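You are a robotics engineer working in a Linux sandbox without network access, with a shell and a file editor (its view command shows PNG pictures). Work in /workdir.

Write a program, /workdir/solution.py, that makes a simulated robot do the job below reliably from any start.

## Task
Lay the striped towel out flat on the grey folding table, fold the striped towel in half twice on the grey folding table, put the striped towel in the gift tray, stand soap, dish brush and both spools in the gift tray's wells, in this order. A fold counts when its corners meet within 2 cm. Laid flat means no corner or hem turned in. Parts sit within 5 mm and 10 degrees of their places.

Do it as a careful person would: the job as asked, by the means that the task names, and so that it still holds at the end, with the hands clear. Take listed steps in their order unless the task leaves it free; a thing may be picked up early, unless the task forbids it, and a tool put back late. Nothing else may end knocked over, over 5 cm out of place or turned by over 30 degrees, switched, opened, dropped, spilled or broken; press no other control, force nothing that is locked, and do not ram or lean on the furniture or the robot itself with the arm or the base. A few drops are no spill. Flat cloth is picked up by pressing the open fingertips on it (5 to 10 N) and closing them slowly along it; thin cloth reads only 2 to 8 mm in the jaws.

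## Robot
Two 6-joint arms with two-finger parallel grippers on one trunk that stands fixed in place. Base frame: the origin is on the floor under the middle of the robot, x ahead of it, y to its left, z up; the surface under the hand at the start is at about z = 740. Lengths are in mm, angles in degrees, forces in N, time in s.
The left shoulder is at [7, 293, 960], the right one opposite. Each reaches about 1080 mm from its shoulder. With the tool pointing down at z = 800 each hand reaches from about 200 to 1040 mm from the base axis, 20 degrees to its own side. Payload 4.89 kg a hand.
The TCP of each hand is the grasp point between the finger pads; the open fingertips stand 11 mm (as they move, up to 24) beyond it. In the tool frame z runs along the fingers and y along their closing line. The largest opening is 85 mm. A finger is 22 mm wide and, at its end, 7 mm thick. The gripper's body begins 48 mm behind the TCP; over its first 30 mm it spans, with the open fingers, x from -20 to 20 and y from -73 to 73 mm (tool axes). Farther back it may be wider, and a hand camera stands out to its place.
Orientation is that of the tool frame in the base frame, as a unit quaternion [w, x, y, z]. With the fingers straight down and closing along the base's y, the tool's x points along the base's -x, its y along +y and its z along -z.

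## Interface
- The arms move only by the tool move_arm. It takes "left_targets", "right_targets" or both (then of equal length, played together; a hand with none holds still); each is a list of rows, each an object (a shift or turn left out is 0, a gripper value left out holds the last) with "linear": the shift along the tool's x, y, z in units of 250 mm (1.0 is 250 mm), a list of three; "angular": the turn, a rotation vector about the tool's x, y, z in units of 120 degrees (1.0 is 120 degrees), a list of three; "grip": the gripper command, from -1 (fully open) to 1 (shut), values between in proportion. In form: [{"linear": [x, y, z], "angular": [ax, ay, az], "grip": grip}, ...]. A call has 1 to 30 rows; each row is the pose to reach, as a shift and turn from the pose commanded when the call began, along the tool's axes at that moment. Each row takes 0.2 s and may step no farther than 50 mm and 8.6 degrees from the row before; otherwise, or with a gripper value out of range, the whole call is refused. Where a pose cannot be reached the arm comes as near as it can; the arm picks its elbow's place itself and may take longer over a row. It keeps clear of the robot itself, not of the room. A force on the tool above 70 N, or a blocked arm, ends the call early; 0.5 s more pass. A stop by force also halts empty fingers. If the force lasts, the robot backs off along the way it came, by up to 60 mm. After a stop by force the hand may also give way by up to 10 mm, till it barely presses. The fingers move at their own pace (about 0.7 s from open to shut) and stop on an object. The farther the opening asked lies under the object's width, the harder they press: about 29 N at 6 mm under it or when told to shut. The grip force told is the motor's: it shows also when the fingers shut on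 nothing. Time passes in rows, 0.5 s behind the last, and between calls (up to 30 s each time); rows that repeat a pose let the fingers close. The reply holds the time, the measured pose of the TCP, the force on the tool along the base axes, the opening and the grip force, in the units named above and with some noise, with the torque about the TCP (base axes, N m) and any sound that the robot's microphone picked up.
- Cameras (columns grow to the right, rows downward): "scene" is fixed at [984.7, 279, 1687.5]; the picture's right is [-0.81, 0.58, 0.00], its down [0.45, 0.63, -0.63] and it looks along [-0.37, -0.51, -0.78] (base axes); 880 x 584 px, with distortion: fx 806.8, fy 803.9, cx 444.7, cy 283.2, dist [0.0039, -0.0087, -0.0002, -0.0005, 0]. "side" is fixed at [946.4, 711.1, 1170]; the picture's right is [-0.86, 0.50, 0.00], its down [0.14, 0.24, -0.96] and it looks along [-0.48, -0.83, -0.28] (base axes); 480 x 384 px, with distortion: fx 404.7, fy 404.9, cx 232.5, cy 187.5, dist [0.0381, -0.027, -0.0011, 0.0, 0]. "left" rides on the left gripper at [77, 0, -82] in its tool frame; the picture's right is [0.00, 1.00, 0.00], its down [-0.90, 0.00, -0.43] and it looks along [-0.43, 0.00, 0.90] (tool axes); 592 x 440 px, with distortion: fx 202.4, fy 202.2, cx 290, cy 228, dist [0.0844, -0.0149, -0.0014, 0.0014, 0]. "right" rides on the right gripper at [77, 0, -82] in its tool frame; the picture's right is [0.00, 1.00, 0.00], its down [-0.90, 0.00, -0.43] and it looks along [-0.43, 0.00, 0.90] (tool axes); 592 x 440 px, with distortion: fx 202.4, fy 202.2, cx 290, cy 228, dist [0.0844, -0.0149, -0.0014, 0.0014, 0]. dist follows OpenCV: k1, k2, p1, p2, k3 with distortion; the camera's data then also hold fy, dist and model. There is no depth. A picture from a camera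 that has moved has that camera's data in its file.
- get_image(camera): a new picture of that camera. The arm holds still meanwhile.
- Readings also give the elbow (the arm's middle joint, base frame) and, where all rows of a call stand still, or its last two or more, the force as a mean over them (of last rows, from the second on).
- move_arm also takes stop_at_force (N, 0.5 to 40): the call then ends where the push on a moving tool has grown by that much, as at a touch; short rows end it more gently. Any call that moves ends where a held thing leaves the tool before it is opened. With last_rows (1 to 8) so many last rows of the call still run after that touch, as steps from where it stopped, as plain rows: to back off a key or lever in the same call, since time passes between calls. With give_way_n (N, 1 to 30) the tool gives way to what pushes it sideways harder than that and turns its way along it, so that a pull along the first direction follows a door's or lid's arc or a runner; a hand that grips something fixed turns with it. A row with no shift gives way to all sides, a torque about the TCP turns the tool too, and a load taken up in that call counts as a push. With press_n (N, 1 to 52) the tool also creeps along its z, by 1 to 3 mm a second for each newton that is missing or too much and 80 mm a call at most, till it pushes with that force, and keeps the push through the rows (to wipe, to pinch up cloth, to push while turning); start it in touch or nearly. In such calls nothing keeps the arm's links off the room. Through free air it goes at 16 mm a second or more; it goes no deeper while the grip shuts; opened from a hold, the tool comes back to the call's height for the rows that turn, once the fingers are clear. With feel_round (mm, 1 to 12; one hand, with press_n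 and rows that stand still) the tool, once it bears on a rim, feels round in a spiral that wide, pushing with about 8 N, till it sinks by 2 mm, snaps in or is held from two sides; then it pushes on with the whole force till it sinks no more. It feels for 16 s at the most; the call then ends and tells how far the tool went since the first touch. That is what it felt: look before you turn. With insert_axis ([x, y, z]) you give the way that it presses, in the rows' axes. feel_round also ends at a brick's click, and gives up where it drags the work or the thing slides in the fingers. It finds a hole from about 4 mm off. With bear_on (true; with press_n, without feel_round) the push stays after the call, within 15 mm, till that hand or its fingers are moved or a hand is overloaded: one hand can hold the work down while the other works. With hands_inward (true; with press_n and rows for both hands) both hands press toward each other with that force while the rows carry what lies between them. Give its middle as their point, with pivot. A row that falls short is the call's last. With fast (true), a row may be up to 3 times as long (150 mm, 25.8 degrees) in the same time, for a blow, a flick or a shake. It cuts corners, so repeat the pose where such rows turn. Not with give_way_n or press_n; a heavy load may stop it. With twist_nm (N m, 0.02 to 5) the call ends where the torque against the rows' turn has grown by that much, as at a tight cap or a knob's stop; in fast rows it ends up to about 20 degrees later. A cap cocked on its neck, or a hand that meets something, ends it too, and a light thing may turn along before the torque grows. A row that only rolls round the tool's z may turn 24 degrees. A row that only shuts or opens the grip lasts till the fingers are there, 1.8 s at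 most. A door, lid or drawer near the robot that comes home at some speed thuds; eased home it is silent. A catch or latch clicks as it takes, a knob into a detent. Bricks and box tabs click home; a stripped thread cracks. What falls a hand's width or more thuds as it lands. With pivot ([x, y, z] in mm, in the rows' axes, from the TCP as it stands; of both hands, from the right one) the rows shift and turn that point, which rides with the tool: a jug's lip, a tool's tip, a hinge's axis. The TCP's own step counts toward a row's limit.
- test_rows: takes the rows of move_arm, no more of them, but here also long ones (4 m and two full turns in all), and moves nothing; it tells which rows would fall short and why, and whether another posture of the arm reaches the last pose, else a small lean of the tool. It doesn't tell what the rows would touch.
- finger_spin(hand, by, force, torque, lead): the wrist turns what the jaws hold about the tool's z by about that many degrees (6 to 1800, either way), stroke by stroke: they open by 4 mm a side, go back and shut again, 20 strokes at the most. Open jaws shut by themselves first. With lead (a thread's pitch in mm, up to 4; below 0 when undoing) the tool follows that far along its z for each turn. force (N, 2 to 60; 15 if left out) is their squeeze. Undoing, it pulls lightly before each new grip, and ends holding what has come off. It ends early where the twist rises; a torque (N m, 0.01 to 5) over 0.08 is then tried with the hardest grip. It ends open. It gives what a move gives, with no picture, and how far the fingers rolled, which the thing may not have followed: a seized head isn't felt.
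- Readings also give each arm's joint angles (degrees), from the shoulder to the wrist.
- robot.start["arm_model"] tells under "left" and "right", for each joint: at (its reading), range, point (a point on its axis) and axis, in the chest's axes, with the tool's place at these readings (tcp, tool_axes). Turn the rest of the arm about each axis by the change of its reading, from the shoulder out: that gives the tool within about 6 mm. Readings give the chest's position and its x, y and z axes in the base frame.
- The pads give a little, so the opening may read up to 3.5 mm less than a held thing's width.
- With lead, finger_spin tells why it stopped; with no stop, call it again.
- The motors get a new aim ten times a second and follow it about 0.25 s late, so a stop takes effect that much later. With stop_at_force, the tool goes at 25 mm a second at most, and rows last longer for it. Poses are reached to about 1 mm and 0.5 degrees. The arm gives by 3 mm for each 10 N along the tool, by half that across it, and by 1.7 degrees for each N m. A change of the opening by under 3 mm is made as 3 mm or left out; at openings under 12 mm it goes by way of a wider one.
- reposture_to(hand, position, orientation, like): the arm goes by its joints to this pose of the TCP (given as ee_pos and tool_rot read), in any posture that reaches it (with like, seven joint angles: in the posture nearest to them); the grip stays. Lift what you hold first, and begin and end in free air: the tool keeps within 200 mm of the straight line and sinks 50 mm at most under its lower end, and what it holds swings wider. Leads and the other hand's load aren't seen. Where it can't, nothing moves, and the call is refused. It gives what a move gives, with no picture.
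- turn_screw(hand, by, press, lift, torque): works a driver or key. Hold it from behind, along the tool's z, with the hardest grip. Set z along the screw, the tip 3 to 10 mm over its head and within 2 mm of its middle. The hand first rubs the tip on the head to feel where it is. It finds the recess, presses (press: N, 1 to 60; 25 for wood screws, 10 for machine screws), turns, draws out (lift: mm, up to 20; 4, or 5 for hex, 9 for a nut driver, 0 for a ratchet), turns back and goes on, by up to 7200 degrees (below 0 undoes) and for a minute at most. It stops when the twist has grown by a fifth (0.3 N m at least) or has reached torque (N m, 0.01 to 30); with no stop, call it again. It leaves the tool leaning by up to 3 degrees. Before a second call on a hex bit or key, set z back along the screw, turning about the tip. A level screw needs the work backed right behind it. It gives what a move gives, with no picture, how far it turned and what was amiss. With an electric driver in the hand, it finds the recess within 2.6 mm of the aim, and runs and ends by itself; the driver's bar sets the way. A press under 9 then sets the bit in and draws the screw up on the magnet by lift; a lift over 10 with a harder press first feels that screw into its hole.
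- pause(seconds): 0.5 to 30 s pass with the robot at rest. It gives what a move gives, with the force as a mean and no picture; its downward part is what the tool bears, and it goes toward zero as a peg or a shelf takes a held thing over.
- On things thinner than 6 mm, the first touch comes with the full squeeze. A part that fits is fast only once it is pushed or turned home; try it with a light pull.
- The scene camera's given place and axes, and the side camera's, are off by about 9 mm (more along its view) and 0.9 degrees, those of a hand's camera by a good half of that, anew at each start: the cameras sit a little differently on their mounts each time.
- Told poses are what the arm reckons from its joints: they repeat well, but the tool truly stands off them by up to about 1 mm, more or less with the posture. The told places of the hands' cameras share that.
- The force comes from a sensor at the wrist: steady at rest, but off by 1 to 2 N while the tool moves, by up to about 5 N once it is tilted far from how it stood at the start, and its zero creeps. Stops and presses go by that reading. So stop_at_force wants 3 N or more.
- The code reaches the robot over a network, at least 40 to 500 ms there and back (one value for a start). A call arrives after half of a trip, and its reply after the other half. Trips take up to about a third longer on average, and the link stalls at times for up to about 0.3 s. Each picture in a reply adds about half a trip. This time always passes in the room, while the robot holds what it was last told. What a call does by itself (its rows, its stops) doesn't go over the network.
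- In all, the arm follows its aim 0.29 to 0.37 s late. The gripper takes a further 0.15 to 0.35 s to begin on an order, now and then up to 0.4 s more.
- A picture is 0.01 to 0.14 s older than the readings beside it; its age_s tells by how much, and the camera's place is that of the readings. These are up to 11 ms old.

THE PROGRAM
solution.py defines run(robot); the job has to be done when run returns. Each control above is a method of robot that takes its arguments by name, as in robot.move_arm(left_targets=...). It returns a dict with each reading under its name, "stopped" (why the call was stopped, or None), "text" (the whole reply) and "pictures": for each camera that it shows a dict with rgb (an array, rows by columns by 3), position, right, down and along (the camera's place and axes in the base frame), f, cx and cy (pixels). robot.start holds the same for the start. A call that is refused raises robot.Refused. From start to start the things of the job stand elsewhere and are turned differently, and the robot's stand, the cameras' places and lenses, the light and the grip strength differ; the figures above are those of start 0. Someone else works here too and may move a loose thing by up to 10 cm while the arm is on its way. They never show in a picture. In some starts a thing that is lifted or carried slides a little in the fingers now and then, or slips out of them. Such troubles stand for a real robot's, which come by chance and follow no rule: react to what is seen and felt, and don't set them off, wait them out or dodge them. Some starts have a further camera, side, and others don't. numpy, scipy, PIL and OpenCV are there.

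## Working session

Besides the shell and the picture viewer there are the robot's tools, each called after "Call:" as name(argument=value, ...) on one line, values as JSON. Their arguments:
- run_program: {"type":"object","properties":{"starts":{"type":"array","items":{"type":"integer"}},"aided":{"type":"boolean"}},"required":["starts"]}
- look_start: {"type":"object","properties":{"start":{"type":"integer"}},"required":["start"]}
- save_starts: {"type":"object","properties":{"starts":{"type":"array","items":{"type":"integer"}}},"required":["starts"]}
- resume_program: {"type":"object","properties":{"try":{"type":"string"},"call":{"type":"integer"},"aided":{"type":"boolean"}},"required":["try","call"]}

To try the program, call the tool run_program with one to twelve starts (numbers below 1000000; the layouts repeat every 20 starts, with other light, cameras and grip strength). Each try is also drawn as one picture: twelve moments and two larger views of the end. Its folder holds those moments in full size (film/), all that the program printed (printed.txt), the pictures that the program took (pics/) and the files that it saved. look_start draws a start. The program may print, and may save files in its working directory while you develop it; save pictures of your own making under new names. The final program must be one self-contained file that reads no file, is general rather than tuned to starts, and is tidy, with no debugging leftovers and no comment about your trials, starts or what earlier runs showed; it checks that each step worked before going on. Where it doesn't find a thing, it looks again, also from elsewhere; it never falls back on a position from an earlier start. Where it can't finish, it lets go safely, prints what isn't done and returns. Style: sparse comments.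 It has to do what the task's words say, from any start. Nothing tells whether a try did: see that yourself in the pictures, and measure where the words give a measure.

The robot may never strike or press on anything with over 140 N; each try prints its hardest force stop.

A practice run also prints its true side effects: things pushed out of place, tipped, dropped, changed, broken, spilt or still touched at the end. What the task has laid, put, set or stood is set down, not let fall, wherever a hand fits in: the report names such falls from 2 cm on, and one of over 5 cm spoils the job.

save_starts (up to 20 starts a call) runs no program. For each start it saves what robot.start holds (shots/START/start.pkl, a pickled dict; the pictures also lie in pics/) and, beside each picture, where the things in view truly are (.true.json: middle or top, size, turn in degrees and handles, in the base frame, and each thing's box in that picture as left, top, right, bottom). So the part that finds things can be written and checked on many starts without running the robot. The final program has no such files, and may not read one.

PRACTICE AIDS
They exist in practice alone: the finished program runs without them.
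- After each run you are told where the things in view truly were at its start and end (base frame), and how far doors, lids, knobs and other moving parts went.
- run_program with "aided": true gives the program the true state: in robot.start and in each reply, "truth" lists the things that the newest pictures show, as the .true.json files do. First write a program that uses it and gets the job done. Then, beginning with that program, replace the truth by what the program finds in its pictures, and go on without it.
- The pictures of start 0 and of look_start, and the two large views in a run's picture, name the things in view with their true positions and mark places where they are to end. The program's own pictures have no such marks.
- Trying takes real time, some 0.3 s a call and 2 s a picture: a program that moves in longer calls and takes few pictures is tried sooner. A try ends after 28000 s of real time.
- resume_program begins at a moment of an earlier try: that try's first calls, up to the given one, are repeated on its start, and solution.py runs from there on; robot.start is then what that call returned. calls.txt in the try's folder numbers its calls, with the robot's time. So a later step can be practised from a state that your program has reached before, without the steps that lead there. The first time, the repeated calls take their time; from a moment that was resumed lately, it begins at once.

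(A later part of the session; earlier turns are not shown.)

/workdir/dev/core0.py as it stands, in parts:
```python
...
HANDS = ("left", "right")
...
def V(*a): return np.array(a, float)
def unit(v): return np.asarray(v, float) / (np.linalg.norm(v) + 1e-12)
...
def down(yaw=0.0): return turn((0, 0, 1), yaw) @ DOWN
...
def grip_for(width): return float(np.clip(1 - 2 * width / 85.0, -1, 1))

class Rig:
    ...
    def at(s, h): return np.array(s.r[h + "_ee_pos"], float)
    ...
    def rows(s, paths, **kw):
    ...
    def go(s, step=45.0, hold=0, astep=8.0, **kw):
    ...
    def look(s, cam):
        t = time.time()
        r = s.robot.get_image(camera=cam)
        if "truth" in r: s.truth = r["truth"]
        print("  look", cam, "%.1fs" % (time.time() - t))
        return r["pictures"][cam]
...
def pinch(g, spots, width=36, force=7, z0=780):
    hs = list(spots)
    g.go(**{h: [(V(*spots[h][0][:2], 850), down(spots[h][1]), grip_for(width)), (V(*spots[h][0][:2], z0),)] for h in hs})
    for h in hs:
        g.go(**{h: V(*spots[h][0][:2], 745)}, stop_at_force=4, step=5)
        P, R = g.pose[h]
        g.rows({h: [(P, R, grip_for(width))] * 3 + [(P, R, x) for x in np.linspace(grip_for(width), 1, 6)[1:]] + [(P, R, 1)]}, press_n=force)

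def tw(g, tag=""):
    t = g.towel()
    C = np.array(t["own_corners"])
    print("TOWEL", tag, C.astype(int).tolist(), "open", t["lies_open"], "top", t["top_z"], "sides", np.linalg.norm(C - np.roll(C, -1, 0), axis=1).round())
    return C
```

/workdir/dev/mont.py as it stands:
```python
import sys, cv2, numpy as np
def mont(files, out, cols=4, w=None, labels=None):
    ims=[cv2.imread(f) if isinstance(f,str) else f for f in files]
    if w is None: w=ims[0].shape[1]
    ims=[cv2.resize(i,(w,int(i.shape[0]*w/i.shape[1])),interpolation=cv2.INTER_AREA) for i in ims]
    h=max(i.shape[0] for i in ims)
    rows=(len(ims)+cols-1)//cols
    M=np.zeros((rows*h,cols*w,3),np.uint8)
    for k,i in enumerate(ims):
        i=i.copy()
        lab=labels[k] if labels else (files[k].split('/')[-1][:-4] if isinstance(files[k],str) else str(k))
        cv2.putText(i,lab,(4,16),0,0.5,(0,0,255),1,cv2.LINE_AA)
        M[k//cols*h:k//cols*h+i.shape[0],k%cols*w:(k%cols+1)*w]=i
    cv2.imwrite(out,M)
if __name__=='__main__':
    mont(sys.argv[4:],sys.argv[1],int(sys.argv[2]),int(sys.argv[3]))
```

Call:
run_program(starts=[2,4], aided=true)

```text
start 2: the program ran to its end; ended at 42 s after 19 calls; force stops 0; side effects: none; picture: runs/005_start2/film.png
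truly, at the start (base frame, mm): striped towel middle [537.0, 15.0, 762.0], its own corners [[460.0, 127.0, 741.0], [566.0, 61.0, 741.0], [478.0, -38.0, 756.0], [626.0, 54.0, 742.0]], 22% lying open; grey folding table top [688.0, 53.0, 740.0], turned -90.0 degrees; gift tray top [508.0, -312.0, 745.0], turned -90.0 degrees; round soap middle [749.0, -568.0, 757.0], turned 105.0 degrees; dish brush middle [601.0, -586.0, 771.0], turned -84.0 degrees; yarn spool middle [527.0, -500.0, 765.0], turned -33.0 degrees; yarn spool middle [894.0, -323.0, 765.0], turned -30.0 degrees; gift tray middle [542.0, -312.0, 752.0], turned -90.0 degrees
truly, at the end (base frame, mm): striped towel middle [696.0, 104.0, 746.0], its own corners [[856.0, 252.0, 749.0], [482.0, 167.0, 741.0], [629.0, -26.0, 741.0], [857.0, 67.0, 741.0]], 68% lying open; grey folding table top [688.0, 53.0, 740.0], turned -90.0 degrees; gift tray top [508.0, -312.0, 745.0], turned -90.0 degrees; round soap middle [749.0, -568.0, 757.0], turned 105.0 degrees; dish brush middle [601.0, -586.0, 771.0], turned -84.0 degrees; yarn spool middle [527.0, -500.0, 765.0], turned -33.0 degrees; yarn spool middle [894.0, -323.0, 765.0], turned -30.0 degrees; gift tray middle [542.0, -312.0, 752.0], turned -90.0 degrees; yellow baby jumper middle [878.0, 429.0, 765.0], its own corners (two of the hem, then the upper outer ends) [[836.0, 500.0, 742.0], [943.0, 319.0, 745.0], [929.0, 458.0, 744.0], [920.0, 457.0, 741.0]], the middle of its top edge [915.0, 486.0, 755.0], 21% lying open
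.2] e[-0.2  0.3 -2.8] f[ 0.5  0.  -0.2] w2.1 gf23
TOWEL  [[457, 144, 784], [557, 70, 741], [470, -32, 757], [641, 66, 744]] open 0.26 top 796.0 sides [132. 135. 198. 204.]
  [12.8|4.5s] n=8 {} None r p[ 609.4  -99.2 1000.2] e[-0.2  0.2  0.2] f[ 0.1 -0.2 -1. ] w85.3 gf0
  [15.3|4.3s] n=8 {} None r p[609.4  51.1 800.5] e[-0.2  0.5  0.5] f[0.3 0.1 0.6] w50.4 gf0
  [18.2|7.6s] n=11 {'stop_at_force': 4} stopped in row 10 (right hand): the force on the tool changed by as much as was asked; the commanded pose now lies on the row's line, as far along as the tool got r p[610.   51.2 761.5] e[ 0.4  0.6 16.5] f[-0.9 -0.7  1.2] w50.4 gf0
  [22.3|11.3s] n=9 {'press_n': 7} None r p[610.7  51.4 765. ] e[0.7 0.2 3.5] f[-0.3  0.7  7. ] w8.0 gf21
  [24.2|7.3s] n=5 {} None l p[481.  159.5 897.9] e[ 0.   0.5 -2.1] f[ 0.4  0.  -0.3] w2.1 gf22 r p[608.6  50.7 895.8] e[-1.   0.1 -4.2] f[-0.2 -0.6 -0.8] w7.6 gf20
  [26.6|6.2s] n=7 {} None l p[ 450.7  189.6 1148.2] e[ 0.7 -0.4 -1.8] f[ 0.5  0.2 -0.2] w2.1 gf22 r p[ 448.7   50.6 1145.2] e[-1.3  0.6 -4.8] f[ 0.  -0.8 -1.2] w2.7 gf5
TOWEL  [[421, 203, 1126], [407, 195, 758], [530, -17, 793], [455, 56, 1105]] open 0.1 top 1147.0 sides [368. 248. 329. 152.]
  [28.1|3.2s] n=16 {'stop_at_force': 3} stopped in row 4 (left hand): the force on the tool changed by as much as was asked; the commanded pose now lies on the row's line, as far along as the tool got l p[ 450.7  195.3 1147.6] e[  0.7 -74.7  -2.4] f[-0.8 -3.   0.1] w2.1 gf22 r p[ 448.5   44.2 1145.8] e[-1.5 74.2 -4.2] f[ 0.2  2.3 -0.5] w2.7 gf29
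TOWEL  [[421, 208, 1125], [468, 196, 755], [514, -27, 792], [453, 48, 1105]] open 0.08 top 1148.0 sides [373. 231. 328. 164.]
  look scene 2.2s
  [33.7|19.4s] n=21 {} None l p[830.6 193.4 775.1] e[ 0.6 -0.9  0.1] f[-0.4 -0.9  0.1] w2.1 gf22 r p[829.6  46.  775.2] e[-0.4  0.8  0.2] f[-0.3  0.9  0.4] w2.3 gf30
TOWEL  [[804, 207, 756], [481, 167, 742], [629, -26, 741], [834, 56, 741]] open 0.63 top 778.0 sides [326. 243. 221. 155.]
  look scene 2.3s
  look left 1.8s
  look right 1.7s
  [37.5|5.4s] n=4 {} None l p[830.3 194.2 775.1] e[ 0.3 -0.1  0.1] f[-0.1  0.4  0. ] w42.8 gf0 r p[830.6  46.4 775.2] e[0.6 1.2 0.2] f[-0.4 -0.7 -0.4] w42.4 gf0
  [41.6|4.5s] n=15 {} None l p[650.8 119.8 999.9] e[ 0.8 -0.2 -0.1] f[ 1.   0.7 -0.5] w85.3 gf0 r p[ 450.2 -299.7  999.7] e[ 0.2  0.3 -0.3] f[-0.3 -0.4 -1. ] w42.4 gf0
TOWEL  [[856, 252, 749], [482, 167, 741], [629, -26, 741], [857, 67, 741]] open 0.68 top 775.0 sides [384. 243. 246. 185.]
  look left 1.3s

start 4: the program ran to its end; ended at 49 s after 19 calls; force stops 0; side effects: none; picture: runs/005_start4/film.png
truly, at the start (base frame, mm): striped towel middle [488.0, 21.0, 760.0], its own corners [[451.0, 143.0, 741.0], [535.0, 72.0, 741.0], [397.0, -31.0, 762.0], [589.0, 65.0, 741.0]], 27% lying open; grey folding table top [688.0, 103.0, 740.0], turned -90.0 degrees; gift tray top [508.0, -262.0, 745.0], turned -90.0 degrees; round soap middle [761.0, -429.0, 757.0], turned 94.0 degrees; dish brush middle [665.0, -501.0, 771.0], turned 72.0 degrees; yarn spool middle [390.0, -474.0, 765.0], turned 177.0 degrees; yarn spool middle [509.0, -494.0, 765.0], turned 98.0 degrees; gift tray middle [542.0, -262.0, 752.0], turned -90.0 degrees
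truly, at the end (base frame, mm): striped towel middle [706.0, 121.0, 748.0], its own corners [[863.0, 227.0, 741.0], [589.0, 209.0, 749.0], [548.0, 28.0, 741.0], [841.0, 97.0, 741.0]], 51% lying open; grey folding table top [688.0, 103.0, 740.0], turned -90.0 degrees; gift tray top [508.0, -262.0, 745.0], turned -90.0 degrees; round soap middle [761.0, -429.0, 757.0], turned 94.0 degrees; dish brush middle [665.0, -501.0, 771.0], turned 72.0 degrees; yarn spool middle [390.0, -474.0, 765.0], turned 177.0 degrees; yarn spool middle [509.0, -494.0, 765.0], turned 98.0 degrees; gift tray middle [542.0, -262.0, 752.0], turned -90.0 degrees
0.4 -2.8] f[-0.8  0.  -0.9] w3.7 gf9
TOWEL  [[461, 192, 765], [532, 92, 741], [386, -32, 762], [592, 68, 741]] open 0.28 top 793.0 sides [125. 193. 230. 182.]
  [10.9|4.5s] n=8 {} None r p[ 560.   -96.2 1000.4] e[-0.1  0.2  0.4] f[0.1 0.1 0.1] w85.2 gf0
  [13.3|4.2s] n=8 {} None r p[560.7  54.1 800.6] e[0.6 0.5 0.6] f[ 0.2 -0.3  0.4] w50.5 gf0
  [14.9|3.3s] n=11 {'stop_at_force': 4} stopped in row 5 (right hand): the force on the tool changed by as much as was asked (hand on the other arm); the commanded pose now lies on the row's line, as far along as the tool got r p[561.1  54.  786.6] e[ 1.   0.4 41.6] f[ 1.  -0.9  0.9] w50.5 gf0
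  [32.3|32.8s] n=9 {'press_n': 7} None r p[561.3  53.8 780.5] e[ 0.2 -0.2 -6.1] f[ 0.3 -1.3  7.1] w2.8 gf8
  [33.8|5.9s] n=4 {} None l p[471.5 175.4 896. ] e[-0.5  0.4 -4. ] f[-1.3  0.2 -0.3] w3.7 gf9 r p[556.9  55.  897.8] e[-3.2  1.4 -2.2] f[-0.7  0.1 -0.1] w2.8 gf8
  [36.0|6.6s] n=7 {} None l p[ 450.5  189.2 1146.1] e[ 0.5 -0.8 -3.9] f[-0.4 -1.2 -0.1] w3.7 gf9 r p[ 443.2   55.2 1146.4] e[-6.8  5.2 -3.6] f[ 0.2  1.7 -0.3] w2.8 gf8
TOWEL  [[463, 226, 1118], [492, 155, 796], [418, 40, 792], [471, 63, 1097]] open 0.13 top 1145.0 sides [331. 137. 310. 165.]
  [37.1|3.0s] n=18 {'stop_at_force': 3} stopped in row 3 (left hand): the force on the tool changed by as much as was asked; the commanded pose now lies on the row's line, as far along as the tool got l p[ 450.5  190.8 1146.4] e[  0.5 -79.2  -3.6] f[-0.6 -2.8  0.6] w3.7 gf9 r p[ 443.5   53.3 1146.6] e[-6.5 83.3 -3.4] f[ 0.8  3.1 -0.5] w2.8 gf18
TOWEL  [[462, 227, 1118], [502, 176, 795], [458, 11, 799], [471, 64, 1099]] open 0.11 top 1148.0 sides [329. 171. 305. 164.]
  look scene 1.5s
  [42.2|14.4s] n=21 {} None l p[831.1 188.9 776.4] e[ 1.1 -0.9  1.4] f[ 0.1 -0.8  1. ] w3.7 gf9 r p[829.6  55.  774.3] e[-0.4  0.7 -0.7] f[-0.4  0.8  0.5] w2.5 gf34
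TOWEL  [[851, 223, 749], [589, 209, 749], [548, 28, 741], [841, 83, 741]] open 0.5 top 777.0 sides [262. 186. 298. 141.]
  look scene 1.6s
  look left 1.2s
  look right 1.1s
  [44.7|6.8s] n=4 {} None l p[831.5 189.4 775.9] e[ 1.5 -0.4  0.9] f[0.2 1.  0.3] w42.5 gf0 r p[829.6  55.  774.4] e[-0.4  0.7 -0.6] f[-0.4 -0.6  0.1] w42.5 gf0
  [48.6|5.0s] n=15 {} None l p[ 650.5  120.5 1000.9] e[0.5 0.5 0.9] f[-0.3  0.1 -0.2] w85.2 gf0 r p[ 452.6 -301.2 1001.5] e[ 2.6 -1.2  1.5] f[ 0.5  0.8 -0.5] w42.5 gf0
TOWEL  [[863, 227, 741], [589, 209, 749], [548, 28, 741], [841, 97, 741]] open 0.51 top 779.0 sides [275. 186. 301. 132.]
  look left 1.2s
```

```bash
cd /workdir; python3 dev/mont.py view/a.png 5 390 $(for s in 2 4; do ls runs/005_start$s/pics/*.png | grep -v 000_ ; done)
```

```text
(no output)
```

View /workdir/view/a.png

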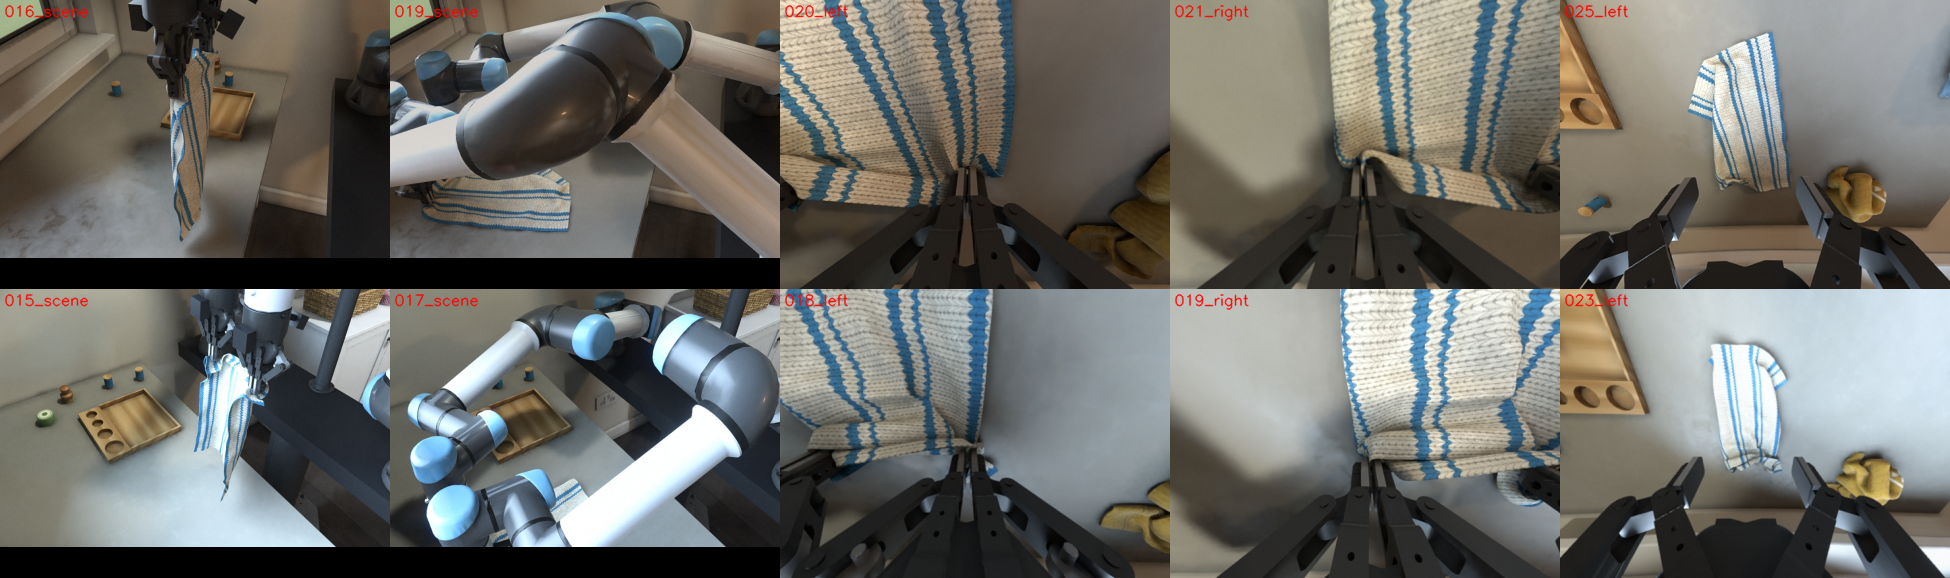

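```bash
cd /workdir; cat > dev/e1.py <<'E'
def run(robot):
    g = Rig(robot)
    C = tw(g)
    u = unit((C[0] - C[1])[:2]); v = V(u[1], -u[0])
    yaw = np.degrees(np.arctan2(u[1], u[0])) - 90
    p = C[0, :2] - 35 * u + 20 * v
    q = C[1, :2] + 35 * u + 20 * v
    g.go(left=V(*p, 950))
    pinch(g, {"left": (p, yaw), "right": (q, yaw)}, 50, z0=790)
    g.look("left"); g.look("right")
    g.go(left=V(*(p - 20 * u), 950), right=V(*(q + 20 * u), 950), step=30)
    g.go(left=(V(450, 250, 1100), down(0)), right=(V(450, -10, 1100), down(0)))
    tw(g)
    g.go(left=V(450, 320, 1100), right=V(450, -80, 1100), step=5, stop_at_force=3)
    tw(g)
    g.look("scene")
    l, r = g.at("left")[1] - 1, g.at("right")[1] + 1
    path = [(400, 1050), (450, 980), (680, 800), (730, 785)]
    g.go(left=[V(x, l, z) for x, z in path], right=[V(x, r, z) for x, z in path], step=30)
    tw(g)
    g.look("left"); g.look("right")
    g.go(left=(None, None, 0), right=(None, None, 0), hold=3)
    g.go(left=[V(730, l, 900), (V(650, 120, 1000), None, -1)], right=[V(730, r, 900), V(450, -300, 1000)])
    tw(g)
    g.look("left")
E
cat dev/core0.py dev/e1.py > solution.py
```

```text
(no output)
```

Call:
resume_program(try="005_start2", call=19, aided=true)

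```text
start 2: the program ran to its end; ended at 91 s after 18 calls; force stops 0; side effects: none; picture: runs/006_start2/film.png
truly, at the start (base frame, mm): striped towel middle [537.0, 15.0, 762.0], its own corners [[460.0, 127.0, 741.0], [566.0, 61.0, 741.0], [478.0, -38.0, 756.0], [626.0, 54.0, 742.0]], 22% lying open; grey folding table top [688.0, 53.0, 740.0], turned -90.0 degrees; gift tray top [508.0, -312.0, 745.0], turned -90.0 degrees; round soap middle [749.0, -568.0, 757.0], turned 105.0 degrees; dish brush middle [601.0, -586.0, 771.0], turned -84.0 degrees; yarn spool middle [527.0, -500.0, 765.0], turned -33.0 degrees; yarn spool middle [894.0, -323.0, 765.0], turned -30.0 degrees; gift tray middle [542.0, -312.0, 752.0], turned -90.0 degrees
truly, at the end (base frame, mm): striped towel middle [652.0, 131.0, 743.0], its own corners [[696.0, 304.0, 743.0], [688.0, -47.0, 744.0], [519.0, -60.0, 741.0], [554.0, 332.0, 741.0]], 78% lying open; grey folding table top [688.0, 53.0, 740.0], turned -90.0 degrees; gift tray top [508.0, -312.0, 745.0], turned -90.0 degrees; round soap middle [749.0, -568.0, 757.0], turned 105.0 degrees; dish brush middle [601.0, -586.0, 771.0], turned -84.0 degrees; yarn spool middle [527.0, -500.0, 765.0], turned -33.0 degrees; yarn spool middle [894.0, -323.0, 765.0], turned -30.0 degrees; gift tray middle [542.0, -312.0, 752.0], turned -90.0 degrees; yellow baby jumper middle [878.0, 429.0, 765.0], its own corners (two of the hem, then the upper outer ends) [[836.0, 500.0, 742.0], [943.0, 319.0, 745.0], [929.0, 458.0, 744.0], [920.0, 457.0, 741.0]], the middle of its top edge [915.0, 486.0, 755.0], 21% lying open
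t_force': 4} stopped in row 8 (left hand): the force on the tool changed by as much as was asked; the commanded pose now lies on the row's line, as far along as the tool got l p[827.2 223.8 762. ] e[ 0.9 -0.9 17. ] f[-0.1  0.2  1.5] w50.8 gf1
  [58.7|16.4s] n=9 {'press_n': 7} None l p[826.5 223.3 765. ] e[-0.7 -0.5  3. ] f[-1.9  0.5  6.1] w2.3 gf7
  [61.1|5.8s] n=9 {'stop_at_force': 4} stopped in row 8 (right hand): the force on the tool changed by as much as was asked; the commanded pose now lies on the row's line, as far along as the tool got r p[520.5 155.2 761.8] e[-0.1 -0.1 16.8] f[ 1.1 -0.4  1.7] w48.7 gf1
  [69.9|17.4s] n=9 {'press_n': 7} None r p[521.7 155.7 764.9] e[1.2 0.5 3.1] f[3.3 0.7 7. ] w8.8 gf6
  look left 1.9s
  look right 1.4s
  [73.1|5.1s] n=7 {} None l p[806.9 220.1 949.6] e[ 0.1 -0.2 -0.4] f[ 0.2  0.3 -0.7] w2.3 gf6 r p[539.  159.6 945.5] e[-1.1 -0.1 -4.5] f[-0.4 -1.1 -0.3] w2.1 gf20
  [76.0|6.6s] n=10 {} None l p[ 450.5  249.5 1100.2] e[ 0.5 -0.5  0.2] f[ 0.5 -1.  -0.1] w2.3 gf7 r p[ 449.    -9.7 1096.5] e[-1.   0.3 -3.5] f[ 0.  -0.7 -0.6] w2.1 gf20
TOWEL  [[423, 267, 1056], [421, -31, 1068], [460, -55, 844], [415, 297, 891]] open 0.26 top 1090.0 sides [298. 229. 358. 168.]
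  [78.2|4.9s] n=14 {'stop_at_force': 3} stopped in row 7 (right hand): the force on the tool changed by as much as was asked; the commanded pose now lies on the row's line, as far along as the tool got l p[ 449.9  271.4 1100.4] e[ -0.1 -48.6   0.4] f[ 0.3 -1.  -0.4] w2.3 gf7 r p[ 449.2  -32.3 1096.5] e[-0.8 47.7 -3.5] f[-0.6  1.6 -0.4] w2.1 gf20
TOWEL  [[424, 288, 1054], [421, -52, 1068], [462, -56, 839], [456, 321, 881]] open 0.22 top 1090.0 sides [340. 233. 379. 179.]
  look scene 1.6s
  [83.2|10.3s] n=18 {} None l p[730.7 273.5 784.8] e[ 0.7  3.1 -0.2] f[ 0.1 -2.8 -0.3] w2.7 gf7 r p[728.3 -31.7 783.7] e[-1.7 -0.4 -1.3] f[-0.6  2.3 -1. ] w2.1 gf20
TOWEL  [[697, 278, 742], [701, -53, 756], [518, -60, 741], [554, 332, 741]] open 0.77 top 775.0 sides [331. 184. 394. 153.]
  look left 1.4s
  look right 2.0s
  [86.7|4.0s] n=4 {} None l p[730.9 273.9 785.3] e[0.9 3.5 0.3] f[ 0.2 -0.1 -0.7] w42.8 gf0 r p[728.9 -32.6 783.7] e[-1.1 -1.3 -1.3] f[ 0.1 -0.7 -0.9] w42.0 gf0
  [91.0|2.1s] n=12 {} None l p[651.  122.2 999. ] e[ 1.   2.2 -1. ] f[ 0.   0.  -0.3] w85.3 gf0 r p[ 450.5 -299.9 1001.1] e[0.5 0.1 1.1] f[ 0.1 -0.5 -0.5] w42.0 gf0
TOWEL  [[696, 304, 743], [688, -47, 744], [519, -60, 741], [554, 332, 741]] open 0.78 top 764.0 sides [351. 170. 394. 145.]
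  look left 1.2s
```

```bash
cd /workdir; ls runs runs/006*/pics; python3 dev/mont.py view/a.png 3 592 $(ls runs/006*/pics/*.png | tail -6)
```

```text
runs:
002_start1
003_start1
003_start3
003_start4
004_start1
004_start2
004_start4
005_start2
005_start4
006_start2

runs/006_start2/pics:
026_left.json
026_left.png
036_left.json
036_left.png
037_right.json
037_right.png
042_scene.json
042_scene.png
044_left.json
044_left.png
046_right.json
046_right.png
050_left.json
050_left.png
```

View /workdir/view/a.png

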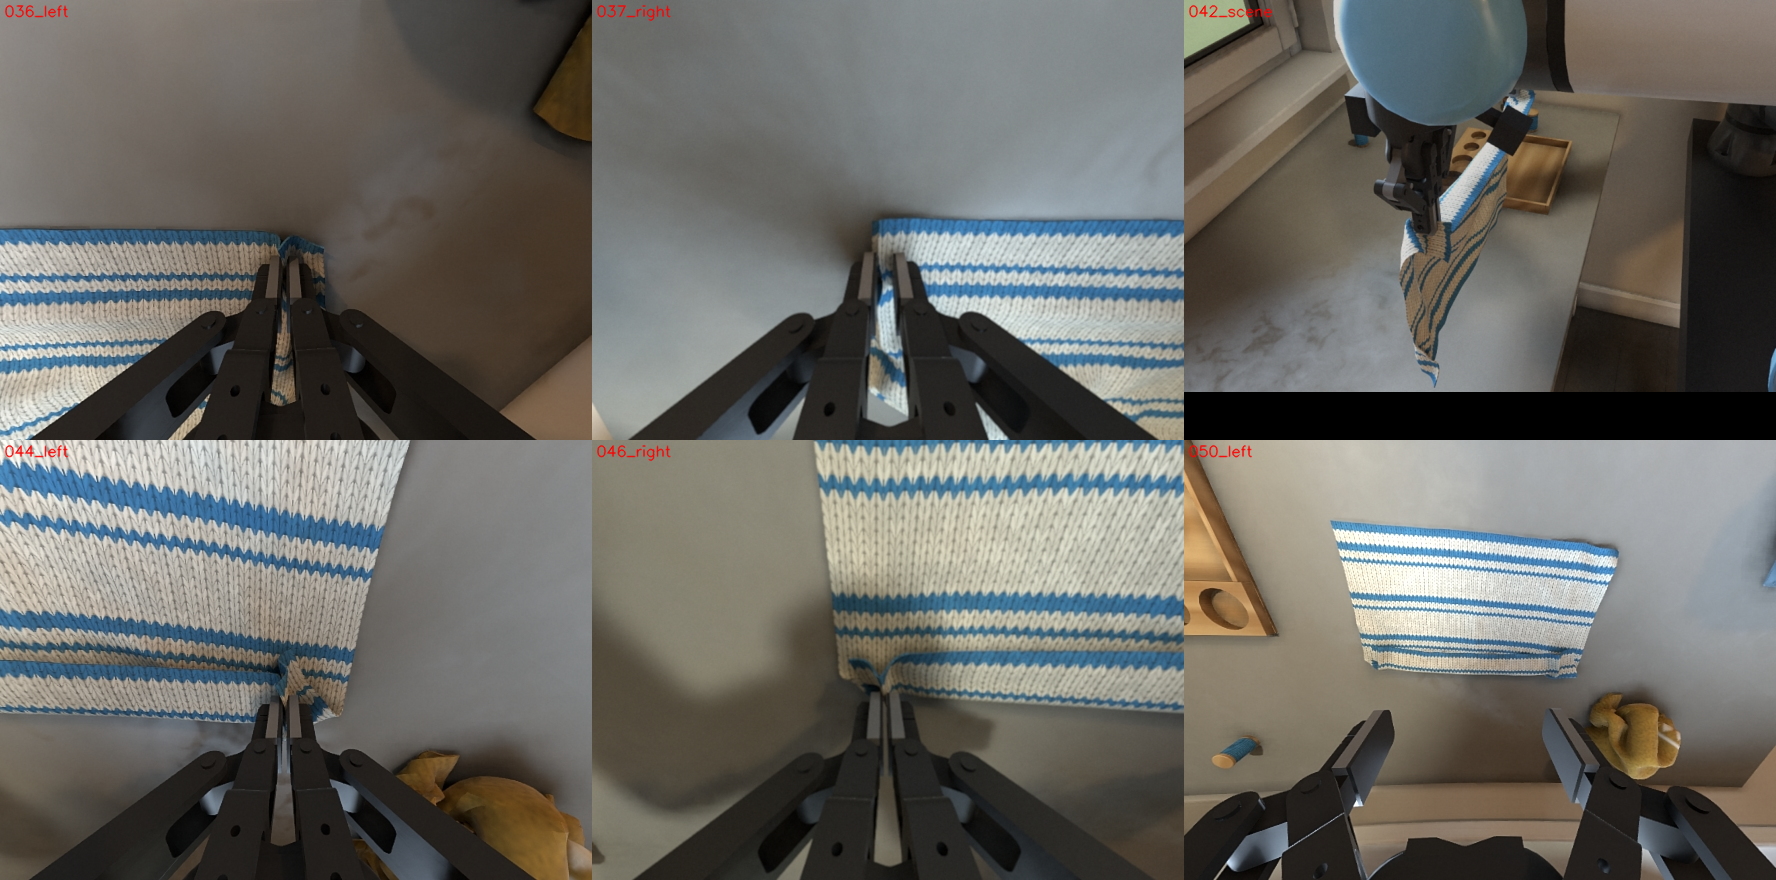

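```bash
cd /workdir; tail -3 runs/006_start2/calls.txt; cat > dev/vis0.py <<'E'
import json, cv2, numpy as np
def load(path):
    c = json.load(open(path[:-4] + ".json"))
    c = {k: (np.array(v) if isinstance(v, list) else v) for k, v in c.items()}
    c["rgb"] = cv2.imread(path)[:, :, ::-1].copy()
    return c
def project(c, P):
    d = np.asarray(P, float) - c["position"]
    z = np.maximum(d @ c["along"], 1e-3)
    x, y = d @ c["right"] / z, d @ c["down"] / z
    k1, k2, p1, p2, k3 = c["dist"]
    r2 = np.minimum(x * x + y * y, 4.5)
    s = 1 + r2 * (k1 + r2 * (k2 + r2 * k3))
    return np.stack([c["cx"] + c["f"] * (x * s + 2 * p1 * x * y + p2 * (r2 + 2 * x * x)), c["cy"] + c["fy"] * (y * s + p1 * (r2 + 2 * y * y) + 2 * p2 * x * y)], -1)
def ortho(c, x0, x1, y0, y1, z=742, res=1.0):
    X, Y = np.meshgrid(np.arange(x0, x1, res), np.arange(y0, y1, res), indexing="ij")
    uv = project(c, np.stack([X, Y, np.full_like(X, z)], -1)).astype(np.float32)
    return cv2.remap(c["rgb"], uv[..., 0], uv[..., 1], cv2.INTER_CUBIC)
E
python3 - <<'E'
import sys; sys.path.insert(0,'dev')
from vis0 import *
c=load('runs/006_start2/pics/050_left.png')
o=ortho(c,480,780,-100,380,res=0.4)[:,:,::-1].copy()
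for x in range(480,780,20): cv2.putText(o,str(x),(0,int((x-480)/.4)+4),0,.4,(0,0,255)); cv2.line(o,(30,int((x-480)/.4)),(90,int((x-480)/.4)),(0,0,255))
cv2.imwrite('view/a.png',o)
E
cat >> dev/core0.py <<'E'

def ext(w): return np.sqrt(57**2 - (w / 2 - 5)**2) - 32.3
def pinch2(g, spots, width=45, force=7, z0=780):
    hs = list(spots)
    g.go(**{h: [(V(*spots[h][0][:2], 850), down(spots[h][1]), grip_for(width)), (V(*spots[h][0][:2], 742 + ext(width) + 6),)] for h in hs})
    g.rows({h: [(*g.pose[h], grip_for(width))] * 4 for h in hs}, press_n=force)
    g.rows({h: [(*g.pose[h], x) for x in np.linspace(grip_for(width), 1, 4)[1:]] for h in hs}, press_n=force)
E
cat > dev/e1.py <<'E'
def run(robot):
    g = Rig(robot)
    C = tw(g)
    u = unit((C[3] - C[2])[:2]); v = V(u[1], -u[0])
    yaw = np.degrees(np.arctan2(u[1], u[0])) - 90
    p = C[3, :2] - 30 * u + 12 * v
    q = C[2, :2] + 30 * u + 12 * v
    pinch2(g, {"left": (p, yaw), "right": (q, yaw)}, 45)
    g.look("left"); g.look("right")
    g.go(left=V(*(p - 30 * u), 900), right=V(*(q + 30 * u), 900), step=30)
    g.go(left=(V(740, 260, 1040), down(0)), right=(V(740, -20, 1040), down(0)))
    tw(g)
    g.go(left=V(740, 320, 1040), right=V(740, -80, 1040), step=5, stop_at_force=3)
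    tw(g)
    l, r = g.at("left")[1] - 1, g.at("right")[1] + 1
    path = [(770, 1030), (730, 980), (520, 800), (470, 775), (460, 767)]
    g.go(left=[V(x, l, z) for x, z in path], right=[V(x, r, z) for x, z in path], step=30)
    tw(g)
    g.look("left"); g.look("right")
    W = np.linspace(0, 45, 7)
    g.rows({"left": [(V(460, l + w / 2, 741 + ext(w)), down(0), grip_for(w)) for w in W], "right": [(V(460, r - w / 2, 741 + ext(w)), down(0), grip_for(w)) for w in W]})
    tw(g)
    g.look("left"); g.look("right")
    g.go(left=[V(460, l + 22, 900), (V(650, 120, 1000), None, -1)], right=[V(460, r - 22, 900), V(450, -300, 1000)])
    tw(g)
    g.look("left")
E
cat dev/core0.py dev/e1.py > solution.py
```

```text
35 86.7 s move_arm
36 91.0 s move_arm
37 91.2 s get_image
```

View /workdir/view/a.png

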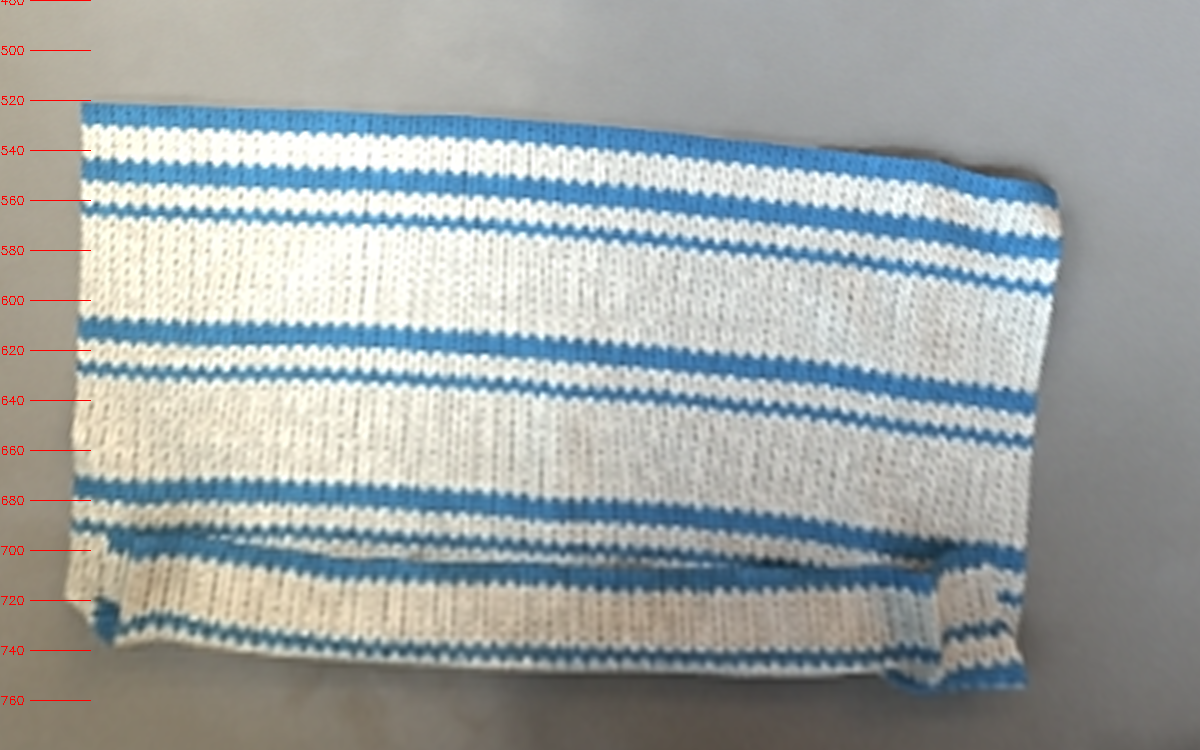

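Call:
resume_program(try="006_start2", call=37, aided=true)

```text
start 2: the program ran to its end; ended at 125 s after 16 calls; force stops 0; side effects: none; picture: runs/007_start2/film.png
truly, at the start (base frame, mm): striped towel middle [537.0, 15.0, 762.0], its own corners [[460.0, 127.0, 741.0], [566.0, 61.0, 741.0], [478.0, -38.0, 756.0], [626.0, 54.0, 742.0]], 22% lying open; grey folding table top [688.0, 53.0, 740.0], turned -90.0 degrees; gift tray top [508.0, -312.0, 745.0], turned -90.0 degrees; round soap middle [749.0, -568.0, 757.0], turned 105.0 degrees; dish brush middle [601.0, -586.0, 771.0], turned -84.0 degrees; yarn spool middle [527.0, -500.0, 765.0], turned -33.0 degrees; yarn spool middle [894.0, -323.0, 765.0], turned -30.0 degrees; gift tray middle [542.0, -312.0, 752.0], turned -90.0 degrees
truly, at the end (base frame, mm): striped towel middle [578.0, 121.0, 742.0], its own corners [[708.0, 320.0, 741.0], [705.0, -72.0, 741.0], [455.0, -28.0, 741.0], [444.0, 313.0, 741.0]], 97% lying open; grey folding table top [688.0, 53.0, 740.0], turned -90.0 degrees; gift tray top [508.0, -312.0, 745.0], turned -90.0 degrees; round soap middle [749.0, -568.0, 757.0], turned 105.0 degrees; dish brush middle [601.0, -586.0, 771.0], turned -84.0 degrees; yarn spool middle [527.0, -500.0, 765.0], turned -33.0 degrees; yarn spool middle [894.0, -323.0, 765.0], turned -30.0 degrees; gift tray middle [542.0, -312.0, 752.0], turned -90.0 degrees; yellow baby jumper middle [878.0, 429.0, 765.0], its own corners (two of the hem, then the upper outer ends) [[836.0, 500.0, 742.0], [943.0, 319.0, 745.0], [929.0, 458.0, 744.0], [920.0, 457.0, 741.0]], the middle of its top edge [915.0, 486.0, 755.0], 21% lying open
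[554, 332, 741]] open 0.78 top 764.0 sides [351. 170. 394. 145.]
  [95.2|3.9s] n=10 {} None l p[563.3 300.6 769.7] e[ 0.  -0.5 -0.2] f[ 0.1 -0.3  0. ] w45.1 gf0 r p[532.6 -32.5 768.6] e[-1.  -1.3 -1.3] f[ 0.6 -1.   0.4] w45.1 gf0
  [97.0|3.3s] n=4 {'press_n': 7} None l p[563.3 300.6 762.8] e[ 0.  -0.5 -7.1] f[-0.8  0.   5.8] w45.1 gf1 r p[532.5 -31.7 762.4] e[-1.1 -0.5 -7.5] f[-1.4 -0.6  9.4] w45.6 gf2
  [105.1|24.1s] n=3 {'press_n': 7} None l p[563.5 297.5 765.4] e[ 0.2 -3.1  2.6] f[  0.4 -10.6   5.2] w2.3 gf30 r p[532.7 -28.4 765.2] e[0.2 3.3 2.8] f[-1.2  7.3  7.2] w6.1 gf9
  look left 2.7s
  look right 2.3s
  [107.9|5.9s] n=5 {} None l p[560.4 273.  896.4] e[-0.2  1.8 -3.6] f[ 0.5 -0.2 -0.9] w2.3 gf30 r p[536.   -3.7 896.2] e[-0.3 -2.4 -3.8] f[ 0.   0.2 -0.7] w2.3 gf30
  [110.0|6.3s] n=6 {} None l p[ 740.3  259.7 1036.3] e[ 0.3 -0.3 -3.7] f[ 0.6  0.3 -1. ] w2.3 gf29 r p[ 739.9  -22.2 1036. ] e[-0.1 -2.2 -4. ] f[-0.3 -0.3 -1.2] w2.3 gf30
TOWEL  [[766, 311, 799], [769, -57, 795], [727, -29, 995], [725, 259, 998]] open 0.3 top 1024.0 sides [368. 206. 288. 210.]
  [112.0|5.1s] n=12 {'stop_at_force': 3} stopped in row 6 (left hand): the force on the tool changed by as much as was asked; the commanded pose now lies on the row's line, as far along as the tool got l p[ 739.8  277.5 1036.1] e[ -0.2 -42.5  -3.9] f[ 0.3 -2.5  0. ] w2.3 gf30 r p[ 740.3  -39.9 1036.5] e[ 0.3 40.1 -3.5] f[0.1 1.8 0. ] w2.3 gf30
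TOWEL  [[764, 318, 796], [759, -63, 794], [727, -48, 996], [724, 280, 998]] open 0.21 top 1024.0 sides [381. 205. 328. 209.]
  [116.5|14.9s] n=18 {} None l p[461.  276.5 767.4] e[1.  0.  0.4] f[ 0.6 -1.3 -0.4] w2.3 gf30 r p[461.7 -39.6 768.1] e[ 1.7 -0.7  1.1] f[ 1.5 -0.8  6.2] w2.3 gf30
TOWEL  [[707, 321, 741], [706, -72, 741], [455, -29, 741], [446, 290, 741]] open 0.94 top 759.0 sides [393. 255. 319. 263.]
  look left 1.6s
  look right 1.9s
  [119.8|9.8s] n=7 {} None l p[460.6 299.4 763.3] e[0.6 0.4 0.4] f[ 0.8 -1.1  1.4] w44.7 gf0 r p[461.  -61.6 763.3] e[ 1.  -0.2  0.4] f[-0.7  1.   5.4] w45.6 gf2
TOWEL  [[708, 320, 741], [705, -72, 741], [455, -26, 740], [445, 313, 741]] open 0.97 top 758.0 sides [392. 254. 339. 263.]
  look left 2.5s
  look right 2.6s
  [124.7|7.9s] n=11 {} None l p[650.9 121.  999.7] e[ 0.9  1.  -0.3] f[0.8 0.  0. ] w85.3 gf0 r p[ 448.9 -299.1 1000.4] e[-1.1  0.9  0.4] f[-0.4  0.4 -1.1] w45.1 gf0
TOWEL  [[708, 320, 741], [705, -72, 741], [455, -28, 741], [444, 313, 741]] open 0.97 top 758.0 sides [392. 254. 341. 264.]
  look left 1.1s
```

```bash
cd /workdir; head -20 runs/007*/printed.txt | cut -c1-250; python3 dev/mont.py view/a.png 4 490 $(ls runs/007*/pics/*.png | tail -7)
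```

```text
TOWEL  [[696, 304, 743], [688, -47, 744], [519, -60, 741], [554, 332, 741]] open 0.78 top 764.0 sides [351. 170. 394. 145.]
  [95.2|3.9s] n=10 {} None l p[563.3 300.6 769.7] e[ 0.  -0.5 -0.2] f[ 0.1 -0.3  0. ] w45.1 gf0 r p[532.6 -32.5 768.6] e[-1.  -1.3 -1.3] f[ 0.6 -1.   0.4] w45.1 gf0
  [97.0|3.3s] n=4 {'press_n': 7} None l p[563.3 300.6 762.8] e[ 0.  -0.5 -7.1] f[-0.8  0.   5.8] w45.1 gf1 r p[532.5 -31.7 762.4] e[-1.1 -0.5 -7.5] f[-1.4 -0.6  9.4] w45.6 gf2
  [105.1|24.1s] n=3 {'press_n': 7} None l p[563.5 297.5 765.4] e[ 0.2 -3.1  2.6] f[  0.4 -10.6   5.2] w2.3 gf30 r p[532.7 -28.4 765.2] e[0.2 3.3 2.8] f[-1.2  7.3  7.2] w6.1 gf9
  look left 2.7s
  look right 2.3s
  [107.9|5.9s] n=5 {} None l p[560.4 273.  896.4] e[-0.2  1.8 -3.6] f[ 0.5 -0.2 -0.9] w2.3 gf30 r p[536.   -3.7 896.2] e[-0.3 -2.4 -3.8] f[ 0.   0.2 -0.7] w2.3 gf30
  [110.0|6.3s] n=6 {} None l p[ 740.3  259.7 1036.3] e[ 0.3 -0.3 -3.7] f[ 0.6  0.3 -1. ] w2.3 gf29 r p[ 739.9  -22.2 1036. ] e[-0.1 -2.2 -4. ] f[-0.3 -0.3 -1.2] w2.3 gf30
TOWEL  [[766, 311, 799], [769, -57, 795], [727, -29, 995], [725, 259, 998]] open 0.3 top 1024.0 sides [368. 206. 288. 210.]
  [112.0|5.1s] n=12 {'stop_at_force': 3} stopped in row 6 (left hand): the force on the tool changed by as much as was asked; the commanded pose now lies on the row's line, as far along as the tool got l p[ 739.8  277.5 1036.1] e[ -0.2 -42.5  -3.9] f
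TOWEL  [[764, 318, 796], [759, -63, 794], [727, -48, 996], [724, 280, 998]] open 0.21 top 1024.0 sides [381. 205. 328. 209.]
  [116.5|14.9s] n=18 {} None l p[461.  276.5 767.4] e[1.  0.  0.4] f[ 0.6 -1.3 -0.4] w2.3 gf30 r p[461.7 -39.6 768.1] e[ 1.7 -0.7  1.1] f[ 1.5 -0.8  6.2] w2.3 gf30
TOWEL  [[707, 321, 741], [706, -72, 741], [455, -29, 741], [446, 290, 741]] open 0.94 top 759.0 sides [393. 255. 319. 263.]
  look left 1.6s
  look right 1.9s
  [119.8|9.8s] n=7 {} None l p[460.6 299.4 763.3] e[0.6 0.4 0.4] f[ 0.8 -1.1  1.4] w44.7 gf0 r p[461.  -61.6 763.3] e[ 1.  -0.2  0.4] f[-0.7  1.   5.4] w45.6 gf2
TOWEL  [[708, 320, 741], [705, -72, 741], [455, -26, 740], [445, 313, 741]] open 0.97 top 758.0 sides [392. 254. 339. 263.]
  look left 2.5s
  look right 2.6s
  [124.7|7.9s] n=11 {} None l p[650.9 121.  999.7] e[ 0.9  1.  -0.3] f[0.8 0.  0. ] w85.3 gf0 r p[ 448.9 -299.1 1000.4] e[-1.1  0.9  0.4] f[-0.4  0.4 -1.1] w45.1 gf0
```

View /workdir/view/a.png

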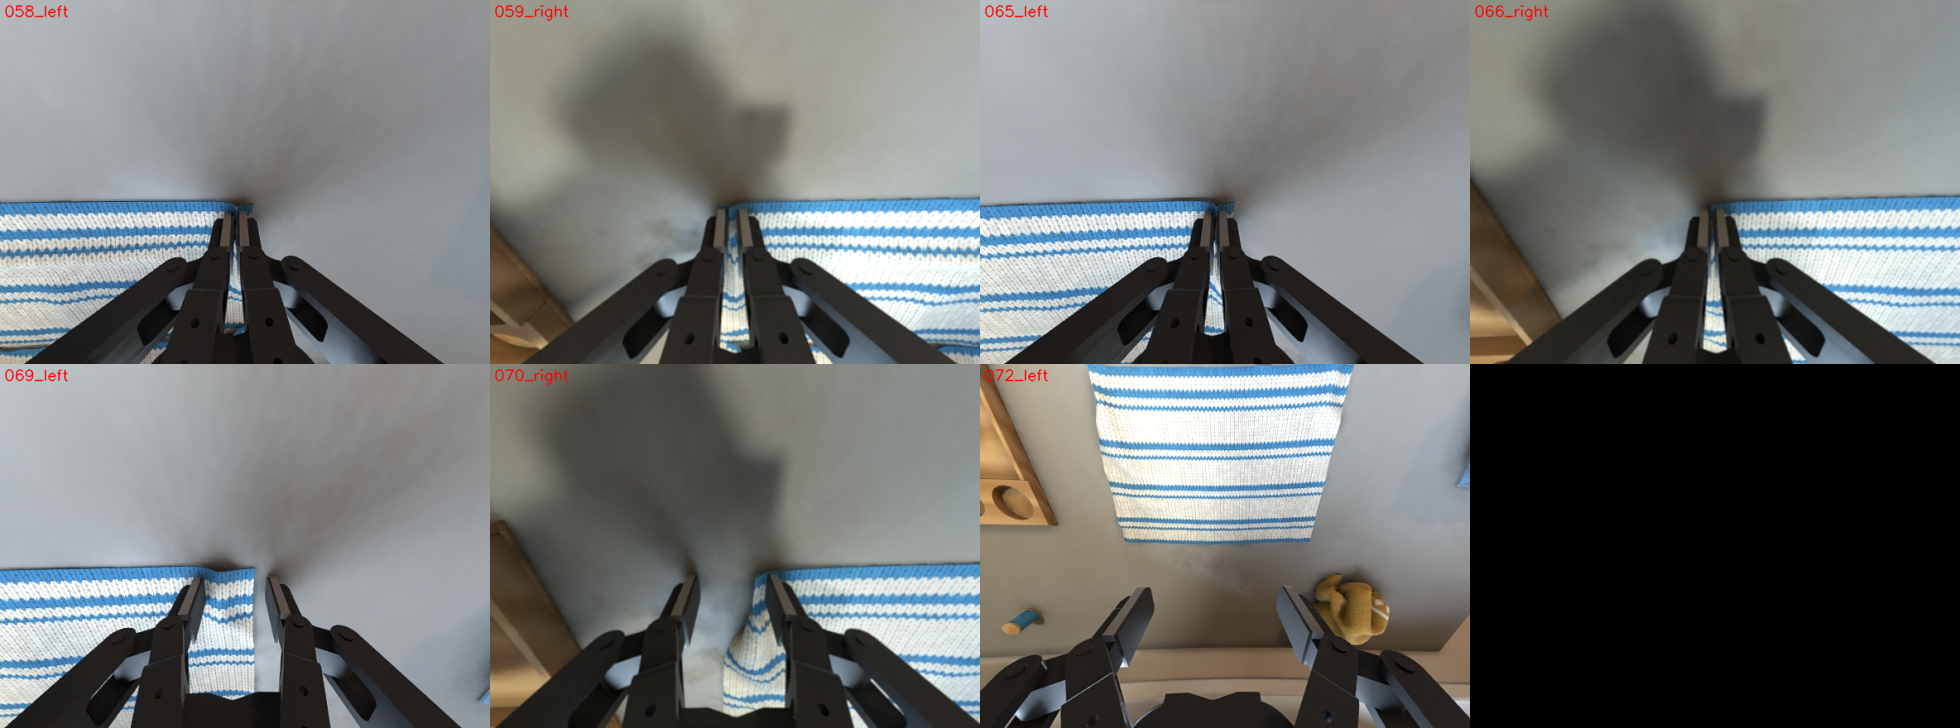

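```bash
cd /workdir; tail -1 runs/007_start2/calls.txt; cat >> dev/core0.py <<'E'

def pinch3(g, spots, width=45, force=7, slide=None, n=4):
    hs = list(spots)
    slide = slide or {h: V(0, 0, 0) for h in hs}
    g.go(**{h: [(V(*spots[h][0][:2], 850), down(spots[h][1]), grip_for(width)), (V(*spots[h][0][:2], 742 + ext(width) + 6),)] for h in hs})
    g.rows({h: [(*g.pose[h], grip_for(width))] * 4 for h in hs}, press_n=force)
    g.rows({h: [(g.pose[h][0] + t * slide[h], g.pose[h][1], grip_for(width * (1 - t))) for t in np.linspace(0, 1, n + 1)[1:]] + [(g.pose[h][0] + slide[h], g.pose[h][1], 1)] for h in hs}, press_n=force)
def overview(g, x=600):
    l, r = g.at("left"), g.at("right")
    g.go(left=[V(l[0], l[1], 900), (V(x, 120, 1000), down(0), -1)], right=[V(r[0], r[1], 900), (V(450, -300, 1000), down(0))])
    g.look("left")
    return tw(g)
E
cat > dev/e1.py <<'E'
def run(robot):
    g = Rig(robot)
    C = tw(g)
    p = C[0, :2] + V(-10, -40); q = C[1, :2] + V(-10, 40)
    pinch3(g, {"left": (p, 0), "right": (q, 0)}, 40, slide={"left": V(0, -20, 0), "right": V(0, 20, 0)}, n=6)
    g.look("left"); g.look("right")
    l, r = g.at("left")[1], g.at("right")[1]
    path = [(650, 900), (500, 1060), (440, 1040), (480, 990), (700, 810), (750, 795)]
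    g.go(left=[V(x, l, z) for x, z in path], right=[V(x, r, z) for x, z in path], step=30)
    tw(g)
    g.look("left"); g.look("right")
    g.go(left=(None, None, 0), right=(None, None, 0), hold=3)
    g.look("left"); g.look("right")
    C = overview(g)
    p = C[3, :2] + V(10, -40); q = C[2, :2] + V(10, 40)
    pinch3(g, {"left": (p, 0), "right": (q, 0)}, 40, slide={"left": V(0, -20, 0), "right": V(0, 20, 0)}, n=6)
    g.look("left"); g.look("right")
    l, r = g.at("left")[1], g.at("right")[1]
    path = [(520, 850), (470, 780), (460, 768)]
    g.go(left=[V(x, l, z) for x, z in path], right=[V(x, r, z) for x, z in path], step=30)
    g.rows({h: [(*g.pose[h], 1)] * 3 for h in HANDS}, press_n=6)
    g.rows({h: [(g.pose[h][0] + V(0, s * w / 2, 0), down(0), grip_for(w)) for w in np.linspace(0, 55, 8)[1:]] for h, s in zip(HANDS, (1, -1))}, press_n=6)
    g.look("left"); g.look("right")
    C = overview(g)
E
cat dev/core0.py dev/e1.py > solution.py
```

```text
53 125.0 s get_image
```

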